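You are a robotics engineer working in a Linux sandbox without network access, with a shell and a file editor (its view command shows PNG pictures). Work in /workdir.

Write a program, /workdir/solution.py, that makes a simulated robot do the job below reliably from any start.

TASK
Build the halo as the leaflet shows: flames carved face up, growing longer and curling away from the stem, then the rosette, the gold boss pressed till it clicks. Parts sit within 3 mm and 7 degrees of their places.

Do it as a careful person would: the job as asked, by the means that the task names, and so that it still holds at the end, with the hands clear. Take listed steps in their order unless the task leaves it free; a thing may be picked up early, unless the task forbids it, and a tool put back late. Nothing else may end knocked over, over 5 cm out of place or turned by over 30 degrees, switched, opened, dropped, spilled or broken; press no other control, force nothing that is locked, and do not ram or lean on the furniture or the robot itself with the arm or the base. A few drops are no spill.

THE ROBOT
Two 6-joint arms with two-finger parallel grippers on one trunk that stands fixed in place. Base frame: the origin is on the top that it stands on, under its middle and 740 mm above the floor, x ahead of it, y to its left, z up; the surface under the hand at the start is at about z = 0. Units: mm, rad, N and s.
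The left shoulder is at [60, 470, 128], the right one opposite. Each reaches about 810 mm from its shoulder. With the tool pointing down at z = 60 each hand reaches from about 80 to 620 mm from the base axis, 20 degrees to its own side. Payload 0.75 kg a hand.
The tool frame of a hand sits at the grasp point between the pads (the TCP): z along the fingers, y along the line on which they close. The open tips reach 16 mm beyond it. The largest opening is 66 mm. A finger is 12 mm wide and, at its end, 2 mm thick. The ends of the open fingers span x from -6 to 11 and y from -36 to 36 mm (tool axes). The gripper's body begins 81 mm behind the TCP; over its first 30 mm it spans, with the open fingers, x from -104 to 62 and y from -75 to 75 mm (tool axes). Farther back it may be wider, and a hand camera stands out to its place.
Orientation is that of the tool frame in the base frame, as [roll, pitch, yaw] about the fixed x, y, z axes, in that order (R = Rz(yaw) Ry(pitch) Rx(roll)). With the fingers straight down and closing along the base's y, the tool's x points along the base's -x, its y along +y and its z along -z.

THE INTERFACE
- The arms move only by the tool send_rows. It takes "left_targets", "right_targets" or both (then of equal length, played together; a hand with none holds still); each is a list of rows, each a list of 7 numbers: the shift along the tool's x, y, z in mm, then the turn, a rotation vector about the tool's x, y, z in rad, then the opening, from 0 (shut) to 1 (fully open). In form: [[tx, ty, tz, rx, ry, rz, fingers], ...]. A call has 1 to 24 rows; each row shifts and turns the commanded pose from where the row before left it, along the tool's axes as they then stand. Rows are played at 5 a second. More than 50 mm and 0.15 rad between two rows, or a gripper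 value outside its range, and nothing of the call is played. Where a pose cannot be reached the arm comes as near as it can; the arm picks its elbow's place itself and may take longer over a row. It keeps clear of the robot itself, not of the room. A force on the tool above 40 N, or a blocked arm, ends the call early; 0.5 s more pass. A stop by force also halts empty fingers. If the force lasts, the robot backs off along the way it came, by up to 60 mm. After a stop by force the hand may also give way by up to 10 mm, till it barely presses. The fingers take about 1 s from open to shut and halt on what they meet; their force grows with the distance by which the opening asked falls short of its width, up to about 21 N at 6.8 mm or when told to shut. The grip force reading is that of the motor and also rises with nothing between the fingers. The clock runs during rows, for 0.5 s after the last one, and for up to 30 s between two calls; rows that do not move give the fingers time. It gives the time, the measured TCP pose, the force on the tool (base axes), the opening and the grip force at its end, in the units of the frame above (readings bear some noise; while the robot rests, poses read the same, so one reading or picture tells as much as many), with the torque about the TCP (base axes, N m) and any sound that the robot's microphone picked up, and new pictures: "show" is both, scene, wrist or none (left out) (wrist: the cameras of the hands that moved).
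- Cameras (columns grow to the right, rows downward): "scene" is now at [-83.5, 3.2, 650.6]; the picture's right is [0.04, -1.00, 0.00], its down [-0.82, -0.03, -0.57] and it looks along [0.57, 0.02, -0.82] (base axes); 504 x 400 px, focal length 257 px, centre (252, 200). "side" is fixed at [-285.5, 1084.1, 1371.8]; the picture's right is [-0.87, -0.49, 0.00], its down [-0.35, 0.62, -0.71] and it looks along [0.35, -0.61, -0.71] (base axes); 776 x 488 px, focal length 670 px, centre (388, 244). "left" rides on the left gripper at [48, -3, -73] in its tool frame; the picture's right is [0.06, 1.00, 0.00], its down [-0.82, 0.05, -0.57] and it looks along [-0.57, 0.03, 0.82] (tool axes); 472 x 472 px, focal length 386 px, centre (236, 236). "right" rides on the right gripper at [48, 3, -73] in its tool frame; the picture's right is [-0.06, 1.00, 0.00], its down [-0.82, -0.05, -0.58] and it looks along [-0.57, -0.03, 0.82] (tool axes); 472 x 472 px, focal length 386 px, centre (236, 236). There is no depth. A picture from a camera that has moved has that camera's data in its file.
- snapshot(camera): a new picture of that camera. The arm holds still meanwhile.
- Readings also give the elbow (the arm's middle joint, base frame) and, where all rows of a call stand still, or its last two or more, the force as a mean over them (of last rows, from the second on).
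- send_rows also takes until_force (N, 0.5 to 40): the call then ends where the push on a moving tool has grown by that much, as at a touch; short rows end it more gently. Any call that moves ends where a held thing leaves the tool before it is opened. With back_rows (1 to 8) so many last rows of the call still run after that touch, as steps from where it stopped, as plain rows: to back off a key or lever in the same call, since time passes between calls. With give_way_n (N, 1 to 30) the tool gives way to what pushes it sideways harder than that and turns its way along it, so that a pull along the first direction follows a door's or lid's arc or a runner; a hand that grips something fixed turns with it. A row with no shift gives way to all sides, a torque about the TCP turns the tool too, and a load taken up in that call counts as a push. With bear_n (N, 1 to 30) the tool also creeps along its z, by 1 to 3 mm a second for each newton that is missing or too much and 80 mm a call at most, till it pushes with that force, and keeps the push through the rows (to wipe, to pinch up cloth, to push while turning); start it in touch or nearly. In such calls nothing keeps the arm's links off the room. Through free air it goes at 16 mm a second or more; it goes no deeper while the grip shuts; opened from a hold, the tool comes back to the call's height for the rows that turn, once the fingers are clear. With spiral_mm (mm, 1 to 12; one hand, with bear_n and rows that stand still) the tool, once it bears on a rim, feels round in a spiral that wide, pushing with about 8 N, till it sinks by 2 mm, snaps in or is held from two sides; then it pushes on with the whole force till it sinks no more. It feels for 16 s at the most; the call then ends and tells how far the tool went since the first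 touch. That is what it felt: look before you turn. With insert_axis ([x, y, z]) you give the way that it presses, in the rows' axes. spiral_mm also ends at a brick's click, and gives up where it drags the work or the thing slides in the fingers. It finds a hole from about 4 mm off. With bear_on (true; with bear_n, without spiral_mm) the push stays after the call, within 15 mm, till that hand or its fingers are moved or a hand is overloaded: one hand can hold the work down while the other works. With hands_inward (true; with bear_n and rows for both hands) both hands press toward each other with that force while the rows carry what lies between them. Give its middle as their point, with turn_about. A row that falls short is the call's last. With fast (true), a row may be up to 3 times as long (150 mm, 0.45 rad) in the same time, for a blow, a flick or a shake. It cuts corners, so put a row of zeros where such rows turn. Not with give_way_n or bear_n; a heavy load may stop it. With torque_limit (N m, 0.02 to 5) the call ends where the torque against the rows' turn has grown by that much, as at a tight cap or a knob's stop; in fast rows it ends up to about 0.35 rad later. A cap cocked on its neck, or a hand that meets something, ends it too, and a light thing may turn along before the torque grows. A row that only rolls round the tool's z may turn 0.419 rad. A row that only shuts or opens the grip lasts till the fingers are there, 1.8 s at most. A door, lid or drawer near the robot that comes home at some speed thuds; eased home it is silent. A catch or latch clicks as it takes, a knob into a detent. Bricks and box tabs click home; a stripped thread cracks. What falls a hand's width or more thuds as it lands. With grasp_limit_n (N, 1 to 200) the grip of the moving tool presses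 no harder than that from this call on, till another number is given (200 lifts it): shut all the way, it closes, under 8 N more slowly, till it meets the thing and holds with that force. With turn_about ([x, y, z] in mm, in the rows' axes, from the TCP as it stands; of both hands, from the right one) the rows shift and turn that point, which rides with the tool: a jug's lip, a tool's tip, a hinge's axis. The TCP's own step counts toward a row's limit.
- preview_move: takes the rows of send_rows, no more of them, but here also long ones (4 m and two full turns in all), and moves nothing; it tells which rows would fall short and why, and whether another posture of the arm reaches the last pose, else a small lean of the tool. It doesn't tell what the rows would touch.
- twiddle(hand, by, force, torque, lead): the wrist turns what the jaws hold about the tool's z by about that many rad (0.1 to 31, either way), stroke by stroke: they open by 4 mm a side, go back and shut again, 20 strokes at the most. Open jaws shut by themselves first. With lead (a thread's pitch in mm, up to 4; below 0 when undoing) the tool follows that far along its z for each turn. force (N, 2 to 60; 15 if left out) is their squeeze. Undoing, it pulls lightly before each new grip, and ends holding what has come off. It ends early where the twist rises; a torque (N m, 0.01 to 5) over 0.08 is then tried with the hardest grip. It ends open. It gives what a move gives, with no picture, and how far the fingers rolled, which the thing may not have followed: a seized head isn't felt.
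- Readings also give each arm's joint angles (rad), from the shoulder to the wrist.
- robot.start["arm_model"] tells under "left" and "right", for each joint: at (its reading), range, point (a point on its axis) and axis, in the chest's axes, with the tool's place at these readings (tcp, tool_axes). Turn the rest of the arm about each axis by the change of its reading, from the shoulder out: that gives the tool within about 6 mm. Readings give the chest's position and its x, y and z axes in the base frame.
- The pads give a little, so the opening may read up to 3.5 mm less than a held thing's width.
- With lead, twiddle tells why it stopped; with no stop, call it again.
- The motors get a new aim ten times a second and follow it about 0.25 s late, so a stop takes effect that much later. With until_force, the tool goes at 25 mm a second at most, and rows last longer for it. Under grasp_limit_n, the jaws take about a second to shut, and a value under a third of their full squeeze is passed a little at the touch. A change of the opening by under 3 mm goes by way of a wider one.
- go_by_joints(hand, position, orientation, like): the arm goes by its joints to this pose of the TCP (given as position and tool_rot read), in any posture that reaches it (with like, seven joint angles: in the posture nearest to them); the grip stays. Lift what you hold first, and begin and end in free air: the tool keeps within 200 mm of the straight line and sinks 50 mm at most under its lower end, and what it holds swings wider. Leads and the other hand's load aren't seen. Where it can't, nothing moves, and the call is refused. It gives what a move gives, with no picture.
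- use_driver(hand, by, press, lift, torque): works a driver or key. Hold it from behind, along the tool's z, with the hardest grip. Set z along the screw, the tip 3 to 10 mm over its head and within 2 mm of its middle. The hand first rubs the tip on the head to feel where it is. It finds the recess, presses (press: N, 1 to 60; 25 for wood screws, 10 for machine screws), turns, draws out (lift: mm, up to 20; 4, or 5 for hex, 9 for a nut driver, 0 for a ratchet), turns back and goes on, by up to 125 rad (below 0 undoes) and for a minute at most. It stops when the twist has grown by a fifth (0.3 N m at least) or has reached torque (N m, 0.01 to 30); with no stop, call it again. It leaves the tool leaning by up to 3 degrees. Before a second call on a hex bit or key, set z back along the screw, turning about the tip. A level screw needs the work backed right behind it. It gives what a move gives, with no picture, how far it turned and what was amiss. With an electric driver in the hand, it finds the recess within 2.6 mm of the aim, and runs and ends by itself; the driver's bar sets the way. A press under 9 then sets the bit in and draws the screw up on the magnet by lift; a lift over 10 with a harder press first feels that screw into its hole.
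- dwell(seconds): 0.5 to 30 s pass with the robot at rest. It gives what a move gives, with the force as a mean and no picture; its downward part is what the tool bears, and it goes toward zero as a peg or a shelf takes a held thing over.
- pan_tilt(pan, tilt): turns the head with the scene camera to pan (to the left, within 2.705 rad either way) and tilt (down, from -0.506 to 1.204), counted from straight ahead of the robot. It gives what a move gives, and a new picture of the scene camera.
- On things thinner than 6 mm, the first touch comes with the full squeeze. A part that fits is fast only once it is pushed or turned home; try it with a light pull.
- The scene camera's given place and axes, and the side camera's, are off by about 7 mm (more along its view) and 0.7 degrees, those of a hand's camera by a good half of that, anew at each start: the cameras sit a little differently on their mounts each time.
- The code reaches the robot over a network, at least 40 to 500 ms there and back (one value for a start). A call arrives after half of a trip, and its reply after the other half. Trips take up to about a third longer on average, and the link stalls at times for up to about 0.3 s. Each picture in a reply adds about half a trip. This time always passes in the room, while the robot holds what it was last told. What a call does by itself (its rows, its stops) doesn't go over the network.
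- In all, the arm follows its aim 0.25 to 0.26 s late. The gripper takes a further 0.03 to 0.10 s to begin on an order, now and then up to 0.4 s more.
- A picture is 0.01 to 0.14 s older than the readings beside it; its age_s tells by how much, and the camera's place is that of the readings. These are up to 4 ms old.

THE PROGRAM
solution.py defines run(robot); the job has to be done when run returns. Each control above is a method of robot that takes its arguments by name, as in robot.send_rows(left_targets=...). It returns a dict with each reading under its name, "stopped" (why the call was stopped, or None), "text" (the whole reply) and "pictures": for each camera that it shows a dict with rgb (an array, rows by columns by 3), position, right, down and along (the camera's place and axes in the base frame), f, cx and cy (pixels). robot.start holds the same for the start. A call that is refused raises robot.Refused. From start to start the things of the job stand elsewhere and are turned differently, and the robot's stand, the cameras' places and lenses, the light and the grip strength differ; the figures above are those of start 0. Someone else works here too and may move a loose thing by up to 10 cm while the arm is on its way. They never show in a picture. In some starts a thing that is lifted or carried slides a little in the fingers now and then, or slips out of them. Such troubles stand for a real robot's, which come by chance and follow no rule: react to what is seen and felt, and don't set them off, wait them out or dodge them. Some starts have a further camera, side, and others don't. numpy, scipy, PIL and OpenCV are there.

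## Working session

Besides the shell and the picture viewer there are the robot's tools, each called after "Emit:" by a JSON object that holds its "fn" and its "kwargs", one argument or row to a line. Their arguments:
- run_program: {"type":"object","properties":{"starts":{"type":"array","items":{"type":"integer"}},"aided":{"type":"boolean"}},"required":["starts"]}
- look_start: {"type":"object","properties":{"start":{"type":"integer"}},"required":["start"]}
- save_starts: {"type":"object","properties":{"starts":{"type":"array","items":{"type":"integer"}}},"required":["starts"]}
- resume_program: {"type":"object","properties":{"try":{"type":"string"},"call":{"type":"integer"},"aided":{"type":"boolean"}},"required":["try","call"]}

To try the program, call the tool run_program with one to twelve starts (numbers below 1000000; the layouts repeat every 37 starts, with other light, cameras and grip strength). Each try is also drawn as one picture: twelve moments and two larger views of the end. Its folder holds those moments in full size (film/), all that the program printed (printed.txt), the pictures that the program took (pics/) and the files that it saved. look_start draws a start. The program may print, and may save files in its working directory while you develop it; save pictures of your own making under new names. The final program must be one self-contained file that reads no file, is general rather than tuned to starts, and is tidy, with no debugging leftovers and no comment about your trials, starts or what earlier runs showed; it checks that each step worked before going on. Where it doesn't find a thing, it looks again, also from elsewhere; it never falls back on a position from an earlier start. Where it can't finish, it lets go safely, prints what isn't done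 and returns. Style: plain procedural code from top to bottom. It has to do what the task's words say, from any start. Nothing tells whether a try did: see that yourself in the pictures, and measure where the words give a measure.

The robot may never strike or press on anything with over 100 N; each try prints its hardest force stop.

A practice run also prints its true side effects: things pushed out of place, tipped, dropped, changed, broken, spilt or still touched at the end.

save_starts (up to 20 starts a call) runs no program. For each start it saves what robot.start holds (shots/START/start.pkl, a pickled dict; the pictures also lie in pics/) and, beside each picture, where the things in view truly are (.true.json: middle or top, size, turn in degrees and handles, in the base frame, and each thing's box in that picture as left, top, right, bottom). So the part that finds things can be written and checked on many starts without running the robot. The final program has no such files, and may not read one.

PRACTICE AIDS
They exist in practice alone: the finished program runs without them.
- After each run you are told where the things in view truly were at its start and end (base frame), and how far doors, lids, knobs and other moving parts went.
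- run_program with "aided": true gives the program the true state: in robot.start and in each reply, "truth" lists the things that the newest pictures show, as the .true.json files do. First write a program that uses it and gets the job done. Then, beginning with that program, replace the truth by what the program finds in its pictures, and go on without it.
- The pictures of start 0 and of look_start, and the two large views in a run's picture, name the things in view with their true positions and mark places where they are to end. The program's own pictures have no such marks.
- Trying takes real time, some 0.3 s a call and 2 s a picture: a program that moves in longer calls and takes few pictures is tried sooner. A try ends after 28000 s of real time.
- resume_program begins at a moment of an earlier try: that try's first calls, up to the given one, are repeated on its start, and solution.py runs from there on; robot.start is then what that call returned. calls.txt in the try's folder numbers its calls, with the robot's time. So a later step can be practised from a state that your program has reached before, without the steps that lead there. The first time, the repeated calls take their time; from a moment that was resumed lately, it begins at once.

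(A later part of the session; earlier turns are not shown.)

```bash
cd /workdir && cat p/f_job.py p/dbg.py build.py
```

```text
# ---------------------------------------------------------------- handling

def holds(hand, name):
    return ARM[hand]['hold'] is not None and -6 < opening(hand) - PART[name]['width'] < 7


def pivot(hand):
    """How far the held part has tipped in the fingers."""
    return slant(ARM[hand]['grasp'] @ ARM[hand]['hold'])


def check_hold(hand, name):
    """Measures how the part sits in the fingers. Tells whether it is there."""
    if not holds(hand, name):
        return False
    (view, hidden), part = background(hand_view(hand), name), PART[name]
    expected = tool(hand) @ ARM[hand]['hold']
    spread = (3, 3, 2, 0.05, 0.07, 0.08) if name in FLAMES else (3, 2, 1, 0.02, 0.02 if name == BOSS else 0.06, 0.06)
    found = fit(view, part, expected, spread, (16, 12, 8, 5, 3, 2, 2), hidden)
    if not good(found, 0.8):
        rough = slide(view, part, expected, 50, np.arange(-0.2, 0.21, 0.05), hidden=hidden)
        again = fit(view, part, rough, 2 * np.array(spread), (20, 16, 12, 8, 5, 3, 2, 2), hidden)
        found = max(found, again, key=lambda result: result['count'])
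    dbg_note('   hold', found['count'], round(found['share'], 2), show6(twist(inv(expected) @ found['pose'])), 'vs grasp', show6(twist(ARM[hand]['grasp'] @ inv(tool(hand)) @ found['pose']))) #dbg
    if good(found, 0.55):
        ARM[hand]['hold'] = inv(tool(hand)) @ found['pose']
    return good(found, 0.55)


def check_tipping(hand, name, before):
    """Measures how the held part has tipped since its hold was this one; it may be half hidden by now."""
    (view, hidden), part = background(hand_view(hand), name), PART[name]
    spread = (0.06, 0.06, 0.06, 0.01, 0.1, 0.02)
    found = fit(view, part, tool(hand) @ before, spread, (16, 12, 8, 5, 3, 2, 2), hidden,
                tool(hand) @ ARM[hand]['hold'], part['hinge'])
    dbg_note('   tipping', found['count'], round(found['share'], 2), 'vs grasp', show6(twist(ARM[hand]['grasp'] @ inv(tool(hand)) @ found['pose']))) #dbg
    if good(found, 0.7):
        ARM[hand]['hold'] = inv(tool(hand)) @ found['pose']
    return good(found, 0.7)


def let_go(hand, name, room=8, look=False):
    """Opens the fingers by so much more than the part's width and lifts them straight off it."""
    arm = ARM[hand]
    set_grip(hand, min(max(opening(hand) + 2, PART[name]['width']) + room, FULL_OPENING))
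    arm['hold'] = None
    above = joints_for(hand, lifted(tool(hand), 18))
    path = line(hand, arm['q'], above, 4) + line(hand, above, joints_for(hand, lifted(tool(hand), 45)), 14)
    drive(hand, path, look=look)


def take(hand, name, grasp):
    """Comes down on a part, looking on the way, and shuts the fingers on it. Tells whether they hold it."""
    arm = ARM[hand]
    say('pick', name, hand, show6(twist(grasp @ DOWN))) #dbg
    arm['grip'] = open_width(name)
    travel(hand, lifted(ROOM['at'][name] @ grasp, 30), look=True, still=3)
    for _ in range(3):
        pose = sight(hand, name)
        if pose is None:
            forget(name)
            return False
        ROOM['at'][name] = resting(pose)
        pose = frame(pose[:3, 3], resting(pose)[:3, :3])
        if not can_take(hand, name, pose, grasp, -1):
            return False
        error = gap(tool(hand), pose @ grasp)
        if norm(error[:2]) < 6 and norm(error[3:]) < 0.1:
            break
        move(hand, lifted(pose @ grasp, 30), look=True, still=3)
    forget(name)
    if not move(hand, pose @ grasp, 6) or norm(gap(tool(hand) @ TIP, pose @ grasp @ TIP)[:3]) > 6:
        move(hand, lifted(tool(hand), 45))
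        return False
    set_grip(hand, 0)
    arm.update(hold=inv(tool(hand)) @ pose, grasp=grasp, part=name)
    if not holds(hand, name):
        let_go(hand, name)
    return holds(hand, name)


def pick(hand, name, grasp):
    """Takes a part and lifts it. Tells whether it is in the fingers and was measured there."""
    if not take(hand, name, grasp):
        return False
    move(hand, lifted(tool(hand), 35), 10, look=True)
    if check_hold(hand, name):
        return True
    put_back(hand)
    ROOM['at'].pop(name, None)
    return False


def put(hand, name, spot):
    """Lays the held part down at a spot; the table levels it. Tells whether it got there."""
    arm = ARM[hand]
    say('put', name, hand, show6(twist(spot))) #dbg
    if holds(hand, name):
        travel(hand, raised(spot @ arm['grasp']), look=True)
        check_hold(hand, name)
    if not holds(hand, name):
        arm['hold'] = None
        return False
    held = level(spot @ arm['grasp'] @ arm['hold'])
    pose = spot @ inv(held) @ spot @ arm['grasp']
    if not reaches(hand, pose):
        pose, spot = spot @ arm['grasp'], held
    move(hand, pose, 8)
    let_go(hand, name)
    ROOM['at'][name] = spot
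    return True


def put_back(hand):
    """Lays what the hand holds down where it was taken from, or on a free spot if it leant on something there."""
    name = ARM[hand]['part']
    spots = [ROOM['last'][name]]
    if spots[0][2, 3] != 0:
        spots = [spot for spot in free_spots(name, spots[0]) if can_take(hand, name, spot, ARM[hand]['grasp'])] + spots
    put(hand, name, spots[0])


def fingertip_poses(point):
    """The hands and tool poses that put the shut fingertips on a point, the easiest first."""
    for lean in [(0, 0, 0)] + [way for size in (0.2, 0.4, 0.6) for way in circle(size, 0, 8)]:
        for hand in nearest_hands(point):
            for yaw in (0, 0.8, -0.8, 1.6, -1.6):
                pose = frame(point, turn(lean)) @ rz(azimuth(hand, point) + yaw) @ DOWN @ inv(TIP)
                if reaches(hand, pose, 2):
                    yield hand, pose


def nudge(name):
    """Drags a part that the fingers cannot get round into the open, with the fingertips on its top."""
    top = apply(ROOM['at'][name], [*PART[name]['centre'][:2], 14])
    steps = [step for step in circle(40, 0, 16) if clear(apply(ROOM['at'][name], PART[name]['footprint']) + step)]
    steps.sort(key=lambda step: -min(room_at((top + step)[:2], name), 60)
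               + 0.3 * abs(min(norm((top + step - shoulder)[:2]) for shoulder in SHOULDER.values()) - 360))
    poses = list(fingertip_poses(top))
    for step in steps:
        for hand, pose in poses:
            if reaches(hand, frame(step) @ pose):
                say('nudge', name, hand, step) #dbg
                ARM[hand]['grip'] = 0
                travel(hand, lifted(pose, 15), still=4)
                move(hand, lifted(pose, -8), 4)
                move(hand, lifted(frame(step) @ pose, -8), 4)
                move(hand, lifted(frame(step) @ pose, 35), 6, still=0)
                return forget(name)
    return None


def set_aside(name):
    """Moves a part to a free spot from which it can be fitted later."""
    plan = plan_move(name, free_spots(name, ROOM['at'][name]))
    if plan is None:
        nudge(name)
    elif pick(plan[0], name, plan[1]):
        put(plan[0], name, plan[2])


# ---------------------------------------------------------------- fitting

MOST_BIAS = np.array([4, 4, 5, 0.02, 0.02, 0.02])


def see_halo(hand, name, wide=False):
    """Measures the disc past the part that is being fitted, and updates the places of all that is on it."""
    view, disc, hold = hand_view(hand), ROOM['at'][DISC], ARM[hand]['hold']
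    hidden = cover(view, PART[name], place_of(name, disc) if hold is None else tool(hand) @ hold, 13)
    for other in loose():
        hidden |= cover(view, PART[other], ROOM['at'][other], 13)
    model = halo_model([other for other in ROOM['fitted'] if other in FLAMES and other != name])
    starts = [None, slide(view, model, disc, 30, (-0.06, -0.03, 0, 0.03, 0.06), hidden=hidden)] if wide else [None]
    found = max((fit(view, model, disc, (4, 4, 0.4, 0.003, 0.003, 0.05), (12, 8, 6, 4, 3, 2, 2), hidden, start)
                 for start in starts), key=lambda result: result['count'])
    dbg_note('   halo', found['count'], round(found['share'], 2), show6(twist(inv(disc) @ found['pose'])), show6(twist(found['pose']))) #dbg
    lying = good(found, 0.55) and abs(found['pose'][2, 3]) < 4 and slant(found['pose']) < 0.03
    if lying:
        move_halo(lifted(level(found['pose']), found['pose'][2, 3]))
    return lying


def astray(hand, name, turns):
    """How far the nose of the held part is from where it belongs, in base axes."""
    nose = frame(PART[name]['nose'])
    return gap(tool(hand) @ ARM[hand]['hold'] @ nose, place_of(name, ROOM['at'][DISC], turns) @ nose)


def feel_home(hand, name, turns):
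    """Lines the held part up and lets it down under a light load, stirring, for as long as it sinks.

    A push makes the soft arm slide outward, so the aim goes inward with it. Gives how high the part still stands.
    """
    arm, entry, nose = ARM[hand], PART[name]['entry'], frame(PART[name]['nose'])
    inward = rz(azimuth(hand, ROOM['at'][DISC][:3, 3]))[:3, 0] * -0.45
    hold, off, bias, stalls, corrections = arm['hold'], astray(hand, name, turns), np.zeros(6), 0, 0
    for step in range(28):
        height = off[2]
        aloft, inside = height > entry + 1, height < entry - 2.5
        lining_up = step == 0 or (not inside and norm(off[:2]) > (1.1 + 0.1 * corrections if aloft else 2.2))
        push = 0 if lining_up else 2 if aloft else 4.5 if inside else 2.7
        wanted = (entry + 3 if aloft else height + 1) if lining_up else min(height, entry) - push
        goal = lifted(place_of(name, ROOM['at'][DISC], turns), wanted) @ nose
        aim = frame(goal[:3, 3] + bias[:3] + inward * min(push, 2.7), turn(bias[3:]) @ goal[:3, :3])
        aim = aim @ inv(arm['hold'] @ nose)
        if not allowed(hand, joints_for(hand, aim), -4):
            break
        touching = not (lining_up and aloft)
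        complete = stir(hand, aim, 1.6, calm=8 * (aloft and touching), look=touching)
        if touching and holds(hand, name):
            if not check_tipping(hand, name, hold) and check_hold(hand, name):
                hold = arm['hold']
            see_halo(hand, name)
        if not holds(hand, name):
            break
        off = astray(hand, name, turns)
        if off[2] > entry + 1:
            gains = [0.5, 0.5, 0.5, 0.3, 0.3, 0.3]
        else:
            gains = [0.35 * (off[2] > entry - 2.5 and not aloft)] * 2 + [0] * 4
        bias = (bias - (off - [0, 0, wanted, 0, 0, 0]) * gains).clip(-MOST_BIAS, MOST_BIAS)
        dbg_note('   off', step, 'L' if lining_up else 'P', show6(twist(inv(place_of(name, ROOM['at'][DISC], turns) @ nose) @ tool(hand) @ arm['hold'] @ nose)), 'out %.1f' % (off[:3] @ inward / -0.45), 'bias', bias[:3], 'grasp', show6(twist(arm['grasp'] @ arm['hold']))) #dbg
        corrections += lining_up
        stalls = 0 if height - off[2] > 0.7 else stalls + (not lining_up)
        tipped = pivot(hand) > (0.4 if off[2] < entry - 2.5 else 0.26)
        if off[2] < 1.5 or stalls > (1 if off[2] < entry - 8 else 3) or corrections > 12 or tipped or not complete:
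            break
    return off[2]


def insert(hand, name, turns):
    """Brings the held part into its slot, or over the peg. Tells whether it is in far enough to be let go."""
    arm, entry = ARM[hand], PART[name]['entry']
    for _ in range(3):
        say('insert', name, hand) #dbg
        above = lifted(place_of(name, ROOM['at'][DISC], turns), entry + 35)
        travel(hand, raised(above @ arm['grasp']), look=True, still=3)
        if not (check_hold(hand, name) and see_halo(hand, name, wide=True)) or pivot(hand) > 0.18:
            return False
        pose = place_of(name, ROOM['at'][DISC], turns) @ inv(arm['hold'])
        if not reaches(hand, pose, -3):
            return False
        move(hand, lifted(pose, entry + 8), 8, still=0)
        if feel_home(hand, name, turns) < entry - 4 or not holds(hand, name):
            return holds(hand, name)
        stalled = tool(hand)
        move(hand, lifted(stalled, 16), 3, look=True)
        if holds(hand, name) and not see_halo(hand, name):
            # The halo has come up with the part, so the part is in.
            say('hooked') #dbg
            move(hand, stalled, 3)
            return True
    return False


def straighten(hand):
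    """Uses the flame just fitted as a handle to slide the halo back onto its site."""
    error = gap(ROOM['site'], ROOM['at'][DISC])
    if 4 < norm(error[:2]) + 150 * abs(error[5]) < 40:
        change = level(ROOM['site']) @ inv(level(ROOM['at'][DISC]))
        if allowed(hand, joints_for(hand, change @ tool(hand)), -2):
            say('straighten', show6(error)) #dbg
            stir(hand, change @ tool(hand), 0.5)
            move_halo(change @ ROOM['at'][DISC])


def press_to_click(hand):
    """Bears down harder and harder until the boss clicks or the push is as hard as is safe, then eases off."""
    arm = ARM[hand]
    start, resting_force = arm['aim'], ROOM['reply'][hand + '_wrist_force'][2]
    for depth in range(6, 67, 6):
        aim = inverse(hand, lifted(forward(hand, start), -depth))
        complete = send(hand, line(hand, arm['aim'], aim, 2), still=3)
        say('bear', depth, ROOM['clicked'], (tool(hand) @ TIP)[:3, 3], ROOM['reply'][hand + '_wrist_force']) #dbg
        if ROOM['clicked'] or not complete or ROOM['reply'][hand + '_wrist_force'][2] > 32:
            break
    send(hand, line(hand, arm['aim'], start, 6))


def seating(hand, name):
    """How much too high a part stands in its place, as the hand's camera sees it; None if it is not seen there."""
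    (view, hidden), place = background(hand_view(hand), name), place_of(name, ROOM['at'][DISC])
    spread = (2, 2, 4, 0.06, 0.08, 0.06) if name in FLAMES else (1, 1, 4, 0.03, 0.03, 0.1)
    found = max((fit(view, PART[name], place, spread, (16, 12, 8, 5, 3, 2, 2), hidden, lifted(place, height))
                 for height in (0, 7)), key=lambda result: result['count'])
    error = twist(inv(place) @ found['pose'])
    say('seated', name, found['count'], round(found['share'], 2), show6(error)) #dbg
    in_place = good(found, 0.55) and norm(error[:2]) < 4 and (abs(error[5]) < 0.1 or name == BOSS)
    return error[2] if in_place else None


def press(hand, name, pose, depth):
    """Presses with shut fingers from a pose of the tool, aiming this much lower, and comes up again."""
    ARM[hand]['grip'] = 0
    travel(hand, lifted(pose, 30), look=True, still=5)
    before = ROOM['at'][DISC]
    see_halo(hand, name)
    pose = ROOM['at'][DISC] @ inv(before) @ pose
    move(hand, lifted(pose, 8), 8, still=0)
    if name == BOSS:
        stir(hand, lifted(pose, -2), 1.2, calm=4)
        press_to_click(hand)
    else:
        move(hand, lifted(pose, -depth), 2, still=4)
    say('pressed', name, show6(gap(tool(hand), pose))) #dbg
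    move(hand, lifted(pose, 25), 4, still=0)


def seat(hand, name):
    """Presses a part that stands proud, or the boss till it clicks, with the hand above it. Tells if it is home."""
    for depth in (8, 14, 20, None):
        see_halo(hand, name, wide=True)
        height = seating(hand, name)
        done = ROOM['clicked'] if name == BOSS else height is not None and height < (1.3 if depth else 2.5)
        if done or height is None or depth is None:
            return done
        above, place = tool(hand), place_of(name, ROOM['at'][DISC])
        if name in FLAMES:
            pose = place @ shift(-7, 0, 16) @ DOWN
        else:
            top = (0, 0, 17) if name == BOSS else (0, 11, 12)
            pose = frame(place[:3, 3]) @ rz(heading(above @ DOWN)) @ frame(top) @ DOWN
        press(hand, name, pose @ inv(TIP), depth)
        ARM[hand]['grip'] = open_width(name)
        move(hand, above, look=True, still=5)


def fit_part(hand, name):
    """Fits the held part, lets go of it and checks it. Tells whether it is home."""
    ROOM['clicked'] = False
    turns = easiest_turns(hand, name, ARM[hand]['grasp'], ROOM['at'][DISC])
    if not insert(hand, name, turns):
        put_back(hand)
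        return False
    if name in FLAMES and astray(hand, name, turns)[2] < 6:
        straighten(hand)
    if name == BOSS and not ROOM['clicked']:
        press_to_click(hand)
    ROOM['last'][name] = tool(hand) @ ARM[hand]['hold']
    let_go(hand, name, 3.5 if name in FLAMES else 5, look=True)
    return seat(hand, name)


def reseat(name):
    """Goes back to a part that is in its place, or nearly, and seats it. Tells whether it is home."""
    poses = [lifted(place_of(name, ROOM['at'][DISC]) @ grasp, 45)
             for grasp in grasps(name)[:1 if name in FLAMES else None]]
    hand, pose = min(((hand, pose) for hand in SIDE for pose in poses),
                     key=lambda plan: strain(*plan) + 10 * (not reaches(*plan)))
    ARM[hand]['grip'] = open_width(name)
    travel(hand, pose, look=True, still=3)
    return seat(hand, name)


# ---------------------------------------------------------------- the job

def set_out_disc():
    """Brings the disc to where both hands reach all its slots, moving aside what lies there."""
    site = ROOM['site'] = choose_site()
    if site is None:
        return False
    say('site', show6(twist(ROOM['site']))) #dbg
    for _ in range(20):
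        if not survey(PART):
            continue
        disc, blockers = ROOM['at'][DISC], in_the_way(DISC, site)
        if norm(gap(disc, site)[:3]) < 15 and workable(disc, 1):
            study_disc(DISC_VIEWS[1:])
            ROOM['site'] = level(ROOM['at'][DISC])
            return True
        if blockers:
            set_aside(blockers[0])
            continue
        turned = [site @ rz(side * k * np.pi / 6) for k in range(1, 7) for side in (1, -1)]
        plan = plan_move(DISC, [site]) or plan_move(DISC, [spot for spot in turned if not in_the_way(DISC, spot)])
        if plan is None:
            return False
        hand, grasp, spot = plan
        if pick(hand, DISC, grasp) and put(hand, DISC, spot):
            pinpoint_halo()
    return False


def slide_halo_back():
    """Slides the halo back to its site by the peg, after clearing the way."""
    disc, site = ROOM['at'][DISC], ROOM['site']
    blockers = [other for pose in (site, frame(gap(disc, site)[:3] / 2) @ site)
                for name in [DISC] + ROOM['fitted'] for other in in_the_way(name, pose)]
    plan = plan_move(DISC, [site])
    if blockers:
        set_aside(blockers[0])
    elif plan is not None:
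        hand, grasp, _ = plan
        say('slide halo', hand) #dbg
        if take(hand, DISC, grasp):
            move(hand, site @ inv(level(tool(hand) @ ARM[hand]['hold'])) @ tool(hand), 5)
            let_go(hand, DISC)
            disc = site
        move_halo(disc)
        pinpoint_halo()


def add(name):
    """Fits one part to the halo, clearing its way and trying again where a step fails."""
    misses = 0
    for attempt in range(14):
        if not survey([name]):
            misses += 1
            if misses == 2:
                return False
            continue
        disc, done = ROOM['at'][DISC], False
        if name in FLAMES and not workable(disc, 0, hands=1):
            slide_halo_back()
            continue
        if norm(gap(disc, ROOM['site'])[:3]) > 25:
            ROOM['site'] = level(disc)
        blockers, plan = in_the_way(name, disc), plan_fitting(name, ROOM['at'][name], disc)
        if norm(gap(ROOM['at'][name], place_of(name, disc))[:2]) < 4 and attempt % 3:
            forget(name)
            done = reseat(name)
        elif blockers or plan is None:
            set_aside((blockers + [name])[0])
        else:
            done = pick(plan[0], name, plan[1]) and fit_part(plan[0], name)
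        if done:
            ROOM['fitted'].append(name)
            move_halo(ROOM['at'][DISC])
            return True
    return False


def review():
    """Looks the halo over with both hands, presses down what has risen, and gives the parts that are not home."""
    doubtful = list(ROOM['fitted'])
    for hand in SIDE:
        if doubtful and look_at(hand, ROOM['at'][DISC][:3, 3], 230) is not None and see_halo(hand, BOSS, wide=True):
            heights = {name: seating(hand, name) for name in doubtful}
            doubtful = [name for name, height in heights.items() if height is None or height > 2]
    return [name for name in doubtful if not reseat(name)]


def begin(robot):
    ROOM.update(robot=robot, reply=robot.start, at={}, last={}, fitted=[], strays=[], sightings=[], spots=[],
                clicked=False)
    ROOM['head error'] = np.eye(4)
    for hand in SIDE:
        pose = read_pose(robot.start, hand)
        q = inverse(hand, pose)
        ARM[hand] = dict(aim=q, q=q, grip=FULL_OPENING, hold=None, parked=False, calibration=np.zeros(12),
                         mount=inv(pose) @ camera_pose(robot.start['pictures'][hand]))
    picture = robot.start['pictures']['scene']
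    map_table(view_of(picture, camera_pose(picture)))


def build():
    """Builds the halo in the leaflet's order. Gives the parts that are not home."""
    if not (find_disc() and survey(PART) and set_out_disc()):
        return ORDER
    dbg_save('disc set') #dbg
    for name in ORDER:
        if not add(name):
            return ORDER[ORDER.index(name):]
        dbg_save(name + ' done') #dbg
    return review()


def run(robot):
    begin(robot)
    try:
        amiss = build()
    except robot.Refused as refusal:
        print('A move was refused:', refusal)
        amiss = [name for name in ORDER if name not in ROOM['fitted']]
    for hand in SIDE:
        if ARM[hand]['hold'] is not None:
            put_back(hand)
    for hand in SIDE:
        if not ARM[hand]['parked']:
            park(hand)
    print('Not done: ' + ', '.join(amiss) if amiss else 'The halo is built and the boss has clicked.')
    dbg_end() #dbg
import pickle, os, time
np.set_printoptions(precision=1,suppress=True,linewidth=170)
DBG=dict(calls=0,log=[],view=None,marks=[],n=0,t0=time.time())
def dbg_note(*a):
    DBG.setdefault('file',open('log.txt','a'));print(*a,file=DBG['file'],flush=True)
def say(*a):
    dbg_note('##',DBG['calls'],*a)
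def show6(e): return '[%.1f %.1f %.1f | %.1f %.1f %.1f]'%tuple(np.r_[e[:3],np.degrees(e[3:])])
def dbg_call(hand,r,complete):
    DBG['calls']+=1;dbg_truth(r)
    extra=[l for l in r['text'].split('\n') if not l.split(':')[0] in r and not l.startswith(('left','right','chest','head','time'))]
    dbg_note(DBG['calls'],hand[0],'t%.0f'%r['time'],(tool(hand)@TIP)[:3,3],'F',r[hand+'_wrist_force'],'op',r[hand+'_opening'],'P' if r.get('pictures') else '',r.get('sound') or '','' if complete else 'STOP '+str(r['stopped']),' '.join(extra)[:300])
def dbg_miss(hand,end,run=np.zeros(6)):
    A=ARM[hand];dbg_note('    miss',show6(gap(tool(hand)@TIP,tool_at(hand,end)@TIP)),'dq',1000*(A['q']-end),'lead',1000*(A['aim']-A['q']),'run',(1000*run).astype(int))
    if 0: open('slack.txt','a').write(' '.join(map(str,[SIDE[hand],int(A['hold'] is not None),*A['q'],*A['aim'],*end,*run]))+'\n')
def dbg_flush():
    v=DBG['view']
    if v is None or not DBG.get('draw',True): return
    o=cv2.resize(v['image'].astype(np.uint8),None,fx=1.5,fy=1.5,interpolation=cv2.INTER_CUBIC)
    for P,A in DBG['marks']:
        for p,a in zip((P+.5)*1.5-.5,A): cv2.circle(o,(int(round(p[0])),int(round(p[1]))),1,(0,255,255) if a else (255,0,255),-1)
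    cv2.imwrite('v%03d.jpg'%DBG['n'],o[...,::-1])
def dbg_fit(v,P,A):
    if DBG['view'] is None or v['image'] is not DBG['view']['image']: DBG.update(view=v,marks=[],n=DBG['calls'])
    DBG['marks'].append((P,A));dbg_flush()
def dbg_save(tag=''):
    pickle.dump((ARM,{k:v for k,v in ROOM.items() if k not in('robot','reply')},DBG['calls']),open('state%03d.pkl'%DBG['calls'],'wb'));say('saved',tag)
def dbg_load(robot,f):
    a,r,DBG['calls']=pickle.load(open(f,'rb'));ARM.update(a);ROOM.update(r,robot=robot,reply=robot.start)
def dbg_other(t):
    DBG['calls']+=1;dbg_note(DBG['calls'],t)
TNAME={'halo disc':DISC,'lotus rosette':ROSETTE,'gold boss':BOSS}
def dbg_pose(t):
    n=TNAME.get(t['name'],t['name']);a=np.radians(t['yaw'])
    if n==DISC: T=flat(*t['centre'][:2],a+np.pi/2)@shift(26,0,0)
    elif n not in FLAMES: T=flat(*t['centre'][:2],a)
    else: P=PART[n]['solids'][0][0];T=flat(*t['centre'][:2],a)@frame(-(P.min(0)+P.max(0))/2)
    return lifted(T,t['foot_top_z'][0])
def dbg_truth(r):
    for t in r.get('truth',[]): DBG.setdefault('truth',{})[TNAME.get(t['name'],t['name'])]=t
def dbg_tell(name):
    t=DBG.get('truth',{}).get(name)
    return t and (t['centre'],t['yaw'],'tilt',t['tilt'],t['foot_top_z'])
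def dbg_end():
    dbg_truth(ROOM['robot'].snapshot(camera='scene'));T=DBG.get('truth',{})
    if DISC in T:
        for n in ORDER:
            if n in T:
                e=twist(inv(place_of(n,dbg_pose(T[DISC])))@dbg_pose(T[n]))
                if n not in FLAMES: e[5]=(e[5]+np.pi/8)%(np.pi/4)-np.pi/8
                say('TRUE',n,show6(e),'tilt',T[n]['tilt'],T[n]['foot_top_z'])
    say('END real %.0f s cpu %.0f s'%(time.time()-DBG['t0'],time.process_time()))
import sys,re
fs=['a_base.py','b_arm.py','c_see.py','d_find.py','e_plan.py','f_job.py']
s=''.join(open('/workdir/p/'+f).read() for f in fs)
if 'final' in sys.argv:
    s=''.join(l for l in s.splitlines(True) if '#dbg' not in l)
else:
    s+='\n'+open('/workdir/p/dbg.py').read()
    for a in sys.argv[1:]: s+='\n'+open(a).read()
compile(s,'solution.py','exec')
open('/workdir/solution.py','w').write(s)
```

```bash
cd /workdir && cat p/c_see.py p/e_plan.py
```

```text
# ---------------------------------------------------------------- pictures

def tones(colours):
    """How red and how yellow colours are, whatever their brightness."""
    red, green, blue = np.moveaxis(colours, -1, 0)
    return (red - green) / (red + green + 12), (green - blue) / (green + blue + 12)


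def warmth(view, colours):
    """How far colours are from the table's towards those of the part sought; any part's, if none is."""
    red, yellow = [tone - table for tone, table in zip(tones(colours), view['table'])]
    if view['sought'] == ROSETTE:
        return 1.25 * yellow - np.maximum(red - 0.27, 0)
    if view['sought'] == BOSS:
        return yellow - 0.6 * np.maximum(red, 0)
    return np.maximum(red, yellow)


def tuned(view, name):
    """The same view, with the colours of this part standing out."""
    view = dict(view, sought=name)
    return dict(view, warmth=warmth(view, view['smooth']))


def view_of(picture, pose):
    image = picture['rgb'].astype(np.float32)
    smooth = cv2.GaussianBlur(image, (0, 0), 0.9)
    red, yellow = tones(smooth)
    greenest = red < min(np.percentile(red, 20), np.percentile(red, 2) + 0.04)
    view = dict(image=image, smooth=smooth, pose=pose, lens=(picture['f'], picture['cx'] - 0.5, picture['cy'] - 0.5),
                table=(np.median(red[greenest]), np.median(yellow[greenest])), hidden=np.zeros(red.shape, np.uint8))
    return tuned(view, None)


def hand_view(hand):
    """The picture that the hand's camera has of this moment, with what the fingers hide."""
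    if hand not in ROOM['reply'].get('pictures', {}):
        send(hand, [], look=True)
    view = view_of(ROOM['reply']['pictures'][hand], tool(hand) @ mount(hand))
    inner = opening(hand) / 2
    fingers = [[np.array([[8.5 + 0.19 * s, side * inner, 16 - s], [8.5 + 0.19 * s, side * outer, 16 - s],
                          [-1.5 - 0.37 * s, side * outer, 16 - s], [-1.5 - 0.37 * s, side * inner, 16 - s]])
                for s, outer in ((0, inner + 2), (70, inner + 41))] for side in (1, -1)]
    view.update(hand=hand, q=ARM[hand]['q'], hidden=cover(view, dict(solids=fingers), tool(hand), 15))
    return view


def project(lens, points):
    return points[..., :2] / np.maximum(points[..., 2:], 5) * lens[0] + lens[1:]


def on_table(view, pixel, height=7):
    ray = view['pose'][:3, :3] @ np.r_[(np.asarray(pixel) - view['lens'][1:]) / view['lens'][0], 1]
    return view['pose'][:3, 3] + ray * (height - view['pose'][2, 3]) / min(ray[2], -0.01)


def paint(shape, lens, model, seen):
    """The silhouette of a model whose pose in the camera's frame is seen."""
    mask = np.zeros(shape, np.uint8)
    for solid in model['solids']:
        low, top = [np.round(project(lens, apply(seen, ring)).clip(-9000, 9000) * 16).astype(np.int32)
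                    for ring in solid]
        cv2.fillPoly(mask, [low], 1, shift=4)
        cv2.fillPoly(mask, [top], 1, shift=4)
        for side in np.stack([low, np.roll(low, -1, 0), np.roll(top, -1, 0), top], 1):
            cv2.fillConvexPoly(mask, side, 1, shift=4)
    return mask


def cover(view, model, pose, grown=11):
    """The pixels that a model at a pose takes up, with a margin."""
    mask = paint(view['warmth'].shape, view['lens'], model, inv(view['pose']) @ pose)
    return cv2.dilate(mask, np.ones((grown, grown)))


def sample(mask, pixels, outside):
    columns, rows = np.round(pixels).astype(int).T
    inside = (columns >= 0) & (rows >= 0) & (columns < mask.shape[1]) & (rows < mask.shape[0])
    return np.where(inside, mask[rows.clip(0, mask.shape[0] - 1), columns.clip(0, mask.shape[1] - 1)], outside)


def contour(view, model, seen, hidden):
    """The model's points that lie on its visible outline, with their pixels and outward normals."""
    f, cx, cy = view['lens']
    points = apply(seen, model['points'])
    pixels = project(view['lens'], points)
    along = project(view['lens'], points + 0.1 * model['ways'] @ seen[:3, :3].T) - pixels
    length = norm(along, axis=1)
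    normals = np.c_[along[:, 1], -along[:, 0]] / (length[:, None] + 1e-12)
    mask = paint(np.multiply(hidden.shape, 2), (2 * f, 2 * cx + 0.5, 2 * cy + 0.5), model, seen)
    ahead, behind = [sample(mask, 2 * (pixels + side * normals) + 0.5, 1) for side in (1, -1)]
    normals[ahead > behind] *= -1
    keep = ((ahead != behind) & (sample(mask, 2 * (pixels + 3 * normals) + 0.5, 1) == 0)
            & (sample(mask, 2 * (pixels - 2.5 * normals) + 0.5, 0) == 1) & (length * points[:, 2] > 0.03 * f)
            & (points[:, 2] > 5) & (sample(hidden, pixels, 1) == 0)
            & (pixels > 4).all(1) & (pixels < np.array(hidden.shape[::-1]) - 5).all(1))
    return model['points'][keep], pixels[keep], normals[keep]


def find_edges(view, pixels, normals, reach):
    """For each pixel, how far along its normal the part gives way to the table, and how sure that is."""
    steps = np.arange(-reach - 3, reach + 3.01, 0.5)
    lines = pixels[:, None] + steps[None, :, None] * normals[:, None]
    across = np.c_[-normals[:, 1], normals[:, 0]][:, None]
    profile = np.mean([cv2.remap(view['image'], (lines + k * across).astype(np.float32), None, cv2.INTER_LINEAR,
                                 borderMode=cv2.BORDER_REPLICATE) for k in (-1, 0, 1)], 0)
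    n = len(steps) - 12
    inner, outer = [sum(profile[:, k:k + n] for k in ks) / 3 for ks in ((0, 1, 2), (10, 11, 12))]
    warm_in, warm_out = warmth(view, inner), warmth(view, outer)
    score = (norm(profile[:, 7:n + 7] - profile[:, 5:n + 5], axis=2) * np.exp(-0.8 * (steps[6:n + 6] / reach) ** 2)
             * (warm_in > 0.14) * (warm_in - warm_out > 0.09) * np.interp(warm_out, (0.08, 0.16, 0.25), (1, 0.2, 0)))
    rows, best = np.arange(len(pixels)), score.argmax(1)
    inner, outer = inner[rows, best], outer[rows, best]
    blend = np.einsum('nkc,nc->nk', profile[rows[:, None], best[:, None] + np.arange(13)], outer - inner)
    rise = np.diff(blend, axis=1).clip(0)[:, 2:10] ** 2
    middle = rise @ (np.arange(8) - 3.5) / 2 / (rise.sum(1) + 1e-9)
    glare = 0.34 * (outer - inner).sum(1) / ((outer + inner).sum(1) + 1e-6) - 0.05
    return steps[best + 6] + middle + glare, (score[rows, best] > 0) * (norm(outer - inner, axis=1) / 30).clip(0, 1)


def fit(view, model, pose, spread, reaches, hidden=0, start=None, about=(0, 0, 0)):
    """Fits a model's outline to the picture. spread tells how far it may be from the pose, about a point of its own.

    Gives its pose, the information on it, and the number and the share of outline points that agree.
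    """
    expected, prior = inv(view['pose']) @ pose, np.diag(1 / np.array(spread, float) ** 2)
    there, back = frame(about), inv(frame(about))
    seen = expected if start is None else inv(view['pose']) @ start
    for reach in reaches:
        points, pixels, normals = contour(view, model, seen, view['hidden'] | hidden)
        if len(points) < 12:
            return dict(pose=pose, count=0, share=0)
        offsets, sure = find_edges(view, pixels, normals, reach)
        edges = pixels + offsets[:, None] * normals
        for k in range(4):
            p = apply(seen, points)
            misses = ((edges - project(view['lens'], p)) * normals).sum(1)
            slope = np.c_[normals, -(normals * p[:, :2]).sum(1) / p[:, 2]] * view['lens'][0] / p[:, 2:] @ seen[:3, :3]
            slope = np.c_[slope, np.cross(points - about, slope)]
            weights = 4 * sure / (1 + (misses / (max(reach / 4, 0.4) / (1 + k / 2) + 0.15)) ** 2) ** 2
            information = slope.T @ (slope * weights[:, None])
            pull = slope.T @ (weights * misses) - prior @ twist(back @ inv(expected) @ seen @ there)
            change = np.linalg.solve(information + prior, pull)
            seen = seen @ there @ frame(change[:3], turn(change[3:])) @ back
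    agree = (sure > 0) & (abs(misses) < max(1, 0.45 * view['lens'][0] / p[:, 2].mean()))
    dbg_fit(view, edges - misses[:, None] * normals, agree) #dbg
    return dict(pose=view['pose'] @ seen, seen=seen, information=information, count=agree.sum(), share=agree.mean())


def good(found, share=0.65):
    return found['count'] >= 20 and found['share'] >= share


def slide(view, model, pose, reach, angles, scales=(1,), hidden=0):
    """Slides a model's silhouette over the picture, by up to reach pixels, and gives the pose that suits best."""
    signs = ((view['warmth'] - 0.15) / 0.05).clip(-1, 1).astype(np.float32)
    signs[cv2.dilate(view['hidden'] | hidden, np.ones((9, 9))) > 0] = 0
    signs = cv2.copyMakeBorder(signs, reach, reach, reach, reach, cv2.BORDER_CONSTANT, value=0)
    seen, centre, band, trials = inv(view['pose']) @ pose, model['centre'], np.ones((15, 15)), []
    for angle in angles:
        for scale in scales:
            trial = frame(apply(seen, centre) * (scale - 1)) @ seen @ frame(centre) @ rz(angle) @ frame(-centre)
            mask = paint(view['warmth'].shape, view['lens'], model, trial)
            pattern = (mask - cv2.erode(mask, band)).astype(np.float32) - (cv2.dilate(mask, band) - mask)
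            _, score, _, place = cv2.minMaxLoc(cv2.matchTemplate(signs, pattern, cv2.TM_CCORR))
            moved = (np.array(place) - reach) / view['lens'][0] * apply(trial, centre)[2]
            trials.append((score / (abs(pattern).sum() + 1), view['pose'] @ shift(*moved, 0) @ trial))
    return max(trials, key=lambda trial: trial[0])[1]


def blobs(view, threshold, known=0):
    """The patches of wood or gold: mask, place on the table, area in square mm, and whether each is seen whole."""
    mask = cv2.morphologyEx((view['warmth'] > threshold).astype(np.uint8), cv2.MORPH_CLOSE, np.ones((3, 3)))
    count, labels, stats, centres = cv2.connectedComponentsWithStats((mask > known).astype(np.uint8))
    cut = view['hidden'] > 0
    cut[[0, -1]] = cut[:, [0, -1]] = True
    found = []
    for k in np.flatnonzero(stats[1:, 4] >= 12) + 1:
        place, right, below = [on_table(view, centres[k] + step) for step in ((0, 0), (1, 0), (0, 1))]
        area = stats[k, 4] * norm(np.cross(right - place, below - place))
        if (180 < area < 24000 and -30 < place[0] < np.interp(place[1], *ROOM['foot']) + 10
                and ROOM['right wall'] < place[1] < 520):
            patch = labels == k
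            found.append(dict(mask=patch, box=stats[k, :4], place=place, area=area, whole=cut[patch].mean() < 0.004))
    return found


def likeness(view, blob, names):
    """For each of these parts, how well its silhouette can overlap a blob, and at what pose; the best first."""
    f, cx, cy = view['lens']
    x, y, width, height = blob['box']
    side = int(1.5 * max(width, height)) + 2
    left, top, zoom = x + (width - side) / 2, y + (height - side) / 2, 96 / side
    target = cv2.warpAffine(blob['mask'].astype(np.float32), np.array([[zoom, 0, -left * zoom], [0, zoom, -top * zoom]]),
                            (96, 96)) > 0.5
    lens, results = (f * zoom, (cx - left) * zoom, (cy - top) * zoom), []
    for name in names:
        part, trials = PART[name], []
        if 0.75 < blob['area'] / part['area'] < 2.4:
            for angle in np.arange(0, 2 * np.pi / part['turns'] - 0.01, np.pi / 24):
                pose = frame(blob['place']) @ rz(angle) @ frame(-part['centre'])
                mask = paint(target.shape, lens, part, inv(view['pose']) @ pose) > 0
                trials.append(((mask & target).sum() / (mask | target).sum(), name, pose))
            results.append(max(trials, key=lambda trial: trial[0]))
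    return sorted(results, key=lambda result: -result[0])


def identify(view, blob):
    """The part that a blob in a hand camera's picture shows, with its pose, or None."""
    results = []
    for overlap, name, pose in likeness(view, blob, PART)[:3]:
        found = fit(view, PART[name], pose, (6, 6, 4, 0.02, 0.02, 0.2), (6, 4, 3, 2, 2))
        mask = cover(view, PART[name], found['pose'], 1) > 0
        overlap = (mask & blob['mask']).sum() / (mask | blob['mask']).sum()
        dbg_note('   like', name, round(overlap, 2), round(found['share'], 2), found['count'], found['pose'][:3, 3]) #dbg
        if overlap + found['share'] > 1.62 and good(found, 0.7) and abs(found['pose'][2, 3]) < 0.05 * view['pose'][2, 3]:
            results.append((overlap + found['share'], name, found['pose']))
    return max(results, key=lambda result: result[0])[1:] if results else None


def make_out(view, name, known):
    """The pose of a part that touches or leans on the known ones, or None."""
    part, results = PART[name], []
    for blob in blobs(view, 0.17, known):
        if blob['whole'] and 0.35 < blob['area'] / part['area'] < 2.4:
            angles = np.arange(0, 2 * np.pi / part['turns'] - 0.01, np.pi / 24)
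            for sector in np.array_split(angles, 4):
                rough = slide(view, part, frame(blob['place'] - part['centre']), 35, sector, hidden=known)
                found = fit(view, part, rough, (8, 8, 8, 0.15, 0.15, 0.15), (10, 8, 5, 3, 2, 2), known)
                mask = cover(view, part, found['pose'], 1) > known
                overlap = (mask & blob['mask']).sum() / (mask | blob['mask']).sum()
                dbg_note('   make out', name, round(overlap, 2), round(found['share'], 2), found['count'], show6(twist(found['pose']))) #dbg
                if overlap > 0.8 and good(found, 0.75) and -8 < found['pose'][2, 3] < 35:
                    results.append((overlap + found['share'], found['pose']))
    return max(results, key=lambda result: result[0])[1] if results else None


def map_table(view):
    """Finds where the table ends in the head camera's picture: at the walls and at the feet of the leaflets."""
    xs, ys = np.arange(0, 800, 3.), np.arange(-720, 600, 3.)
    grid = np.stack(np.meshgrid(xs, ys, [0.], indexing='ij'), -1)[:, :, 0]
    pixels = project(view['lens'], apply(inv(view['pose']), grid)).astype(np.float32)
    red, yellow = tones(cv2.remap(view['smooth'], pixels, None, cv2.INTER_LINEAR))
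    green = (yellow - red > 0.5 * (view['table'][1] - view['table'][0])).astype(np.uint8)
    _, labels, stats, _ = cv2.connectedComponentsWithStats(cv2.morphologyEx(green, cv2.MORPH_OPEN, np.ones((5, 5))))
    table = labels == 1 + stats[1:, 4].argmax()
    far = cv2.morphologyEx((table * xs[:, None]).max(0)[None], cv2.MORPH_CLOSE, np.ones((1, 39)))[0]
    ROOM['right wall'] = np.percentile(ys[table[(xs > 200) & (xs < 640)].argmax(1)], 20)
    ROOM['back wall'] = np.percentile(far, 90)
    facing = ((abs(np.roll(far, 4) - np.roll(far, -4)) < 14) & (far > 380)).astype(np.uint8)
    facing = cv2.morphologyEx(facing[None], cv2.MORPH_OPEN, np.ones((1, 21)))[0]
    foot = cv2.erode(np.where(facing, far, ROOM['back wall'])[None], np.ones((1, 13)))[0]
    ROOM['foot'] = (ys, foot)


# ---------------------------------------------------------------- planning

LEANS = [(0, 0)] + [(pitch * i, roll * j) for pitch, roll in ((0.2, 0), (0, 0.14), (0.4, 0), (0.2, 0.14), (0.4, 0.14),
                                                              (0.6, 0), (0.6, 0.14))
                    for i in ((1, -1) if pitch else (1,)) for j in ((1, -1) if roll else (1,))]


def footprint(name, pose):
    return apply(pose, PART[name]['footprint'])[:, :2]


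def distance(points, name):
    return cdist(points, footprint(name, ROOM['at'][name])).min()


def open_width(name):
    return min(PART[name]['width'] + 17, FULL_OPENING)


def grasps(name, lean=(0, 0)):
    """The tool's poses in the part's frame for taking it. A flame's first one has the camera over its tenon."""
    part, (pitch, roll) = PART[name], lean
    count = 2 if name in FLAMES else 8 if name == ROSETTE else 12
    rise = 5 * abs(pitch) + open_width(name) / 2 * abs(roll)
    return [lifted(frame(part['grip']), rise) @ rz((2 * k + (name == ROSETTE)) * np.pi / count) @ DOWN
            @ ry(pitch) @ rx(roll) @ inv(TIP) for k in range(count)]


def can_take(hand, name, pose, grasp, spare=2):
    """Whether the hand gets to a part that lies at this pose, with room for its open fingers."""
    if not reaches(hand, pose @ grasp, spare):
        return False
    half = open_width(name) / 2
    fingers = apply(pose @ grasp, [(x, side * (half + y), z) for side in (1, -1)
                                   for x, y, z in ((-2, 2, 16), (9, 2, 16), (-6, 8, 2), (11, 8, 2))])
    return all(distance(fingers[:, :2], other) > 3 + spare for other, place in ROOM['at'].items()
               if other != name and place[2, 3] + 14 > fingers[:, 2].min())


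def strain(hand, pose):
    """A measure of how awkward a pose of the tool is for the arm."""
    q = joints_for(hand, pose)
    return max(0, 1.3 - q[2]) + 0.1 * abs(q[5])


def place_of(name, disc, turns=0):
    return disc @ PART[name]['place'] @ rz(2 * np.pi * turns / PART[name]['turns'])


def easiest_turns(hand, name, grasp, disc):
    """Of the ways in which a held part fits, the one that suits the arm best."""
    return min(range(PART[name]['turns']), key=lambda turns: strain(hand, place_of(name, disc, turns) @ grasp))


def plan_fitting(name, pose, disc):
    """The hand and the upright grasp that take a part from this pose straight to its place, or None."""
    plans = []
    for hand in SIDE:
        takes = [grasp for grasp in grasps(name)[:1 if name in FLAMES else None] if can_take(hand, name, pose, grasp)]
        if takes:
            grasp = min(takes, key=lambda grasp: strain(hand, pose @ grasp))
            goal = place_of(name, disc, easiest_turns(hand, name, grasp, disc)) @ grasp
            if reaches(hand, goal):
                plans.append((strain(hand, pose @ grasp) + 2 * strain(hand, goal), hand, grasp))
    return min(plans, key=lambda plan: plan[0])[1:] if plans else None


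def plan_move(name, spots):
    """The hand, the plainest grasp and the first of these spots for moving a part, or None."""
    pose = ROOM['at'][name]
    for lean in LEANS:
        takes = [(hand, grasp) for hand in SIDE for grasp in grasps(name, lean) if can_take(hand, name, pose, grasp)]
        takes.sort(key=lambda take: strain(take[0], pose @ take[1]))
        for spot in spots if takes else ():
            for hand, grasp in takes:
                if can_take(hand, name, spot, grasp, 4):
                    return hand, grasp, spot
    return None


def in_the_way(name, disc):
    """The loose parts that lie where this part, or the disc, has to go."""
    points = footprint(name, place_of(name, disc))
    return [other for other in loose() if other != name and distance(points, other) < 20]


def workable(disc, spare, hands=2):
    """Whether so many hands can reach each empty slot of a disc at this pose, and its flame has room there."""
    empty = [name for name in FLAMES if name not in ROOM['fitted']]
    return (all(sum(reaches(hand, place_of(name, disc) @ grasps(name)[0], spare) for hand in SIDE) >= hands
                for name in empty)
            and all(clear(apply(place_of(name, disc), PART[name]['footprint']), spare + 4) for name in [DISC] + empty))


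def choose_site():
    """The workable pose for the disc at which the fewest parts have to be moved out of the way."""
    sites = [flat(x, 0, angle) for x in (200, 210, 220) for angle in np.arange(0, 2 * np.pi, np.pi / 60)]
    for spare in (6, 4, 2):
        costs = []
        for site in sites:
            if workable(site, spare):
                moved = {other for name in [DISC] + FLAMES for other in in_the_way(name, site)
                         if name == DISC or ORDER.index(other) > ORDER.index(name)}
                costs.append((len(moved) + site[0, 3] / 100, site))
        if costs:
            return min(costs, key=lambda cost: cost[0])[1]
    return None


def room_at(point, name):
    """How far a point of the table is from the nearest thing other than this part."""
    return min([distance([point], other) for other in ROOM['at'] if other != name]
               + [norm(point - stray[:2]) - radius - 13 for stray, radius in ROOM['strays']])


def free_spots(name, pose):
    """Free poses on the table, clear of the halo's site, from which a part can go straight to its place."""
    part, site, near = PART[name], ROOM['site'], pose[:2, 3]
    size = norm(part['footprint'] - part['centre'], axis=1).max()
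    places = [np.array([x, y]) for x in range(130, 480, 20) for y in range(-390, 391, 20)]
    spots = []
    for p in sorted(places, key=lambda p: norm(p - near) + 2 * abs(norm(abs(p) - [60, 470]) - 360)):
        if (len(spots) < 120 and norm(p - site[:2, 3]) > 165 + size and clear(circle(size + 20, 0) + [*p, 0])
                and room_at(p, name) > size + 22):
            for hand in nearest_hands(np.r_[p, 0]):
                for angle in (0, 0.7, -0.7, 1.4, -1.4, 2.1, -2.1):
                    spot = flat(*p, azimuth(hand, p) + angle) @ shift(*-part['centre'][:2], 0)
                    if (can_take(hand, name, spot, grasps(name)[0], 6)
                            and (name not in FLAMES or reaches(hand, place_of(name, site) @ grasps(name)[0]))):
                        spots.append(spot)
    return spots
```

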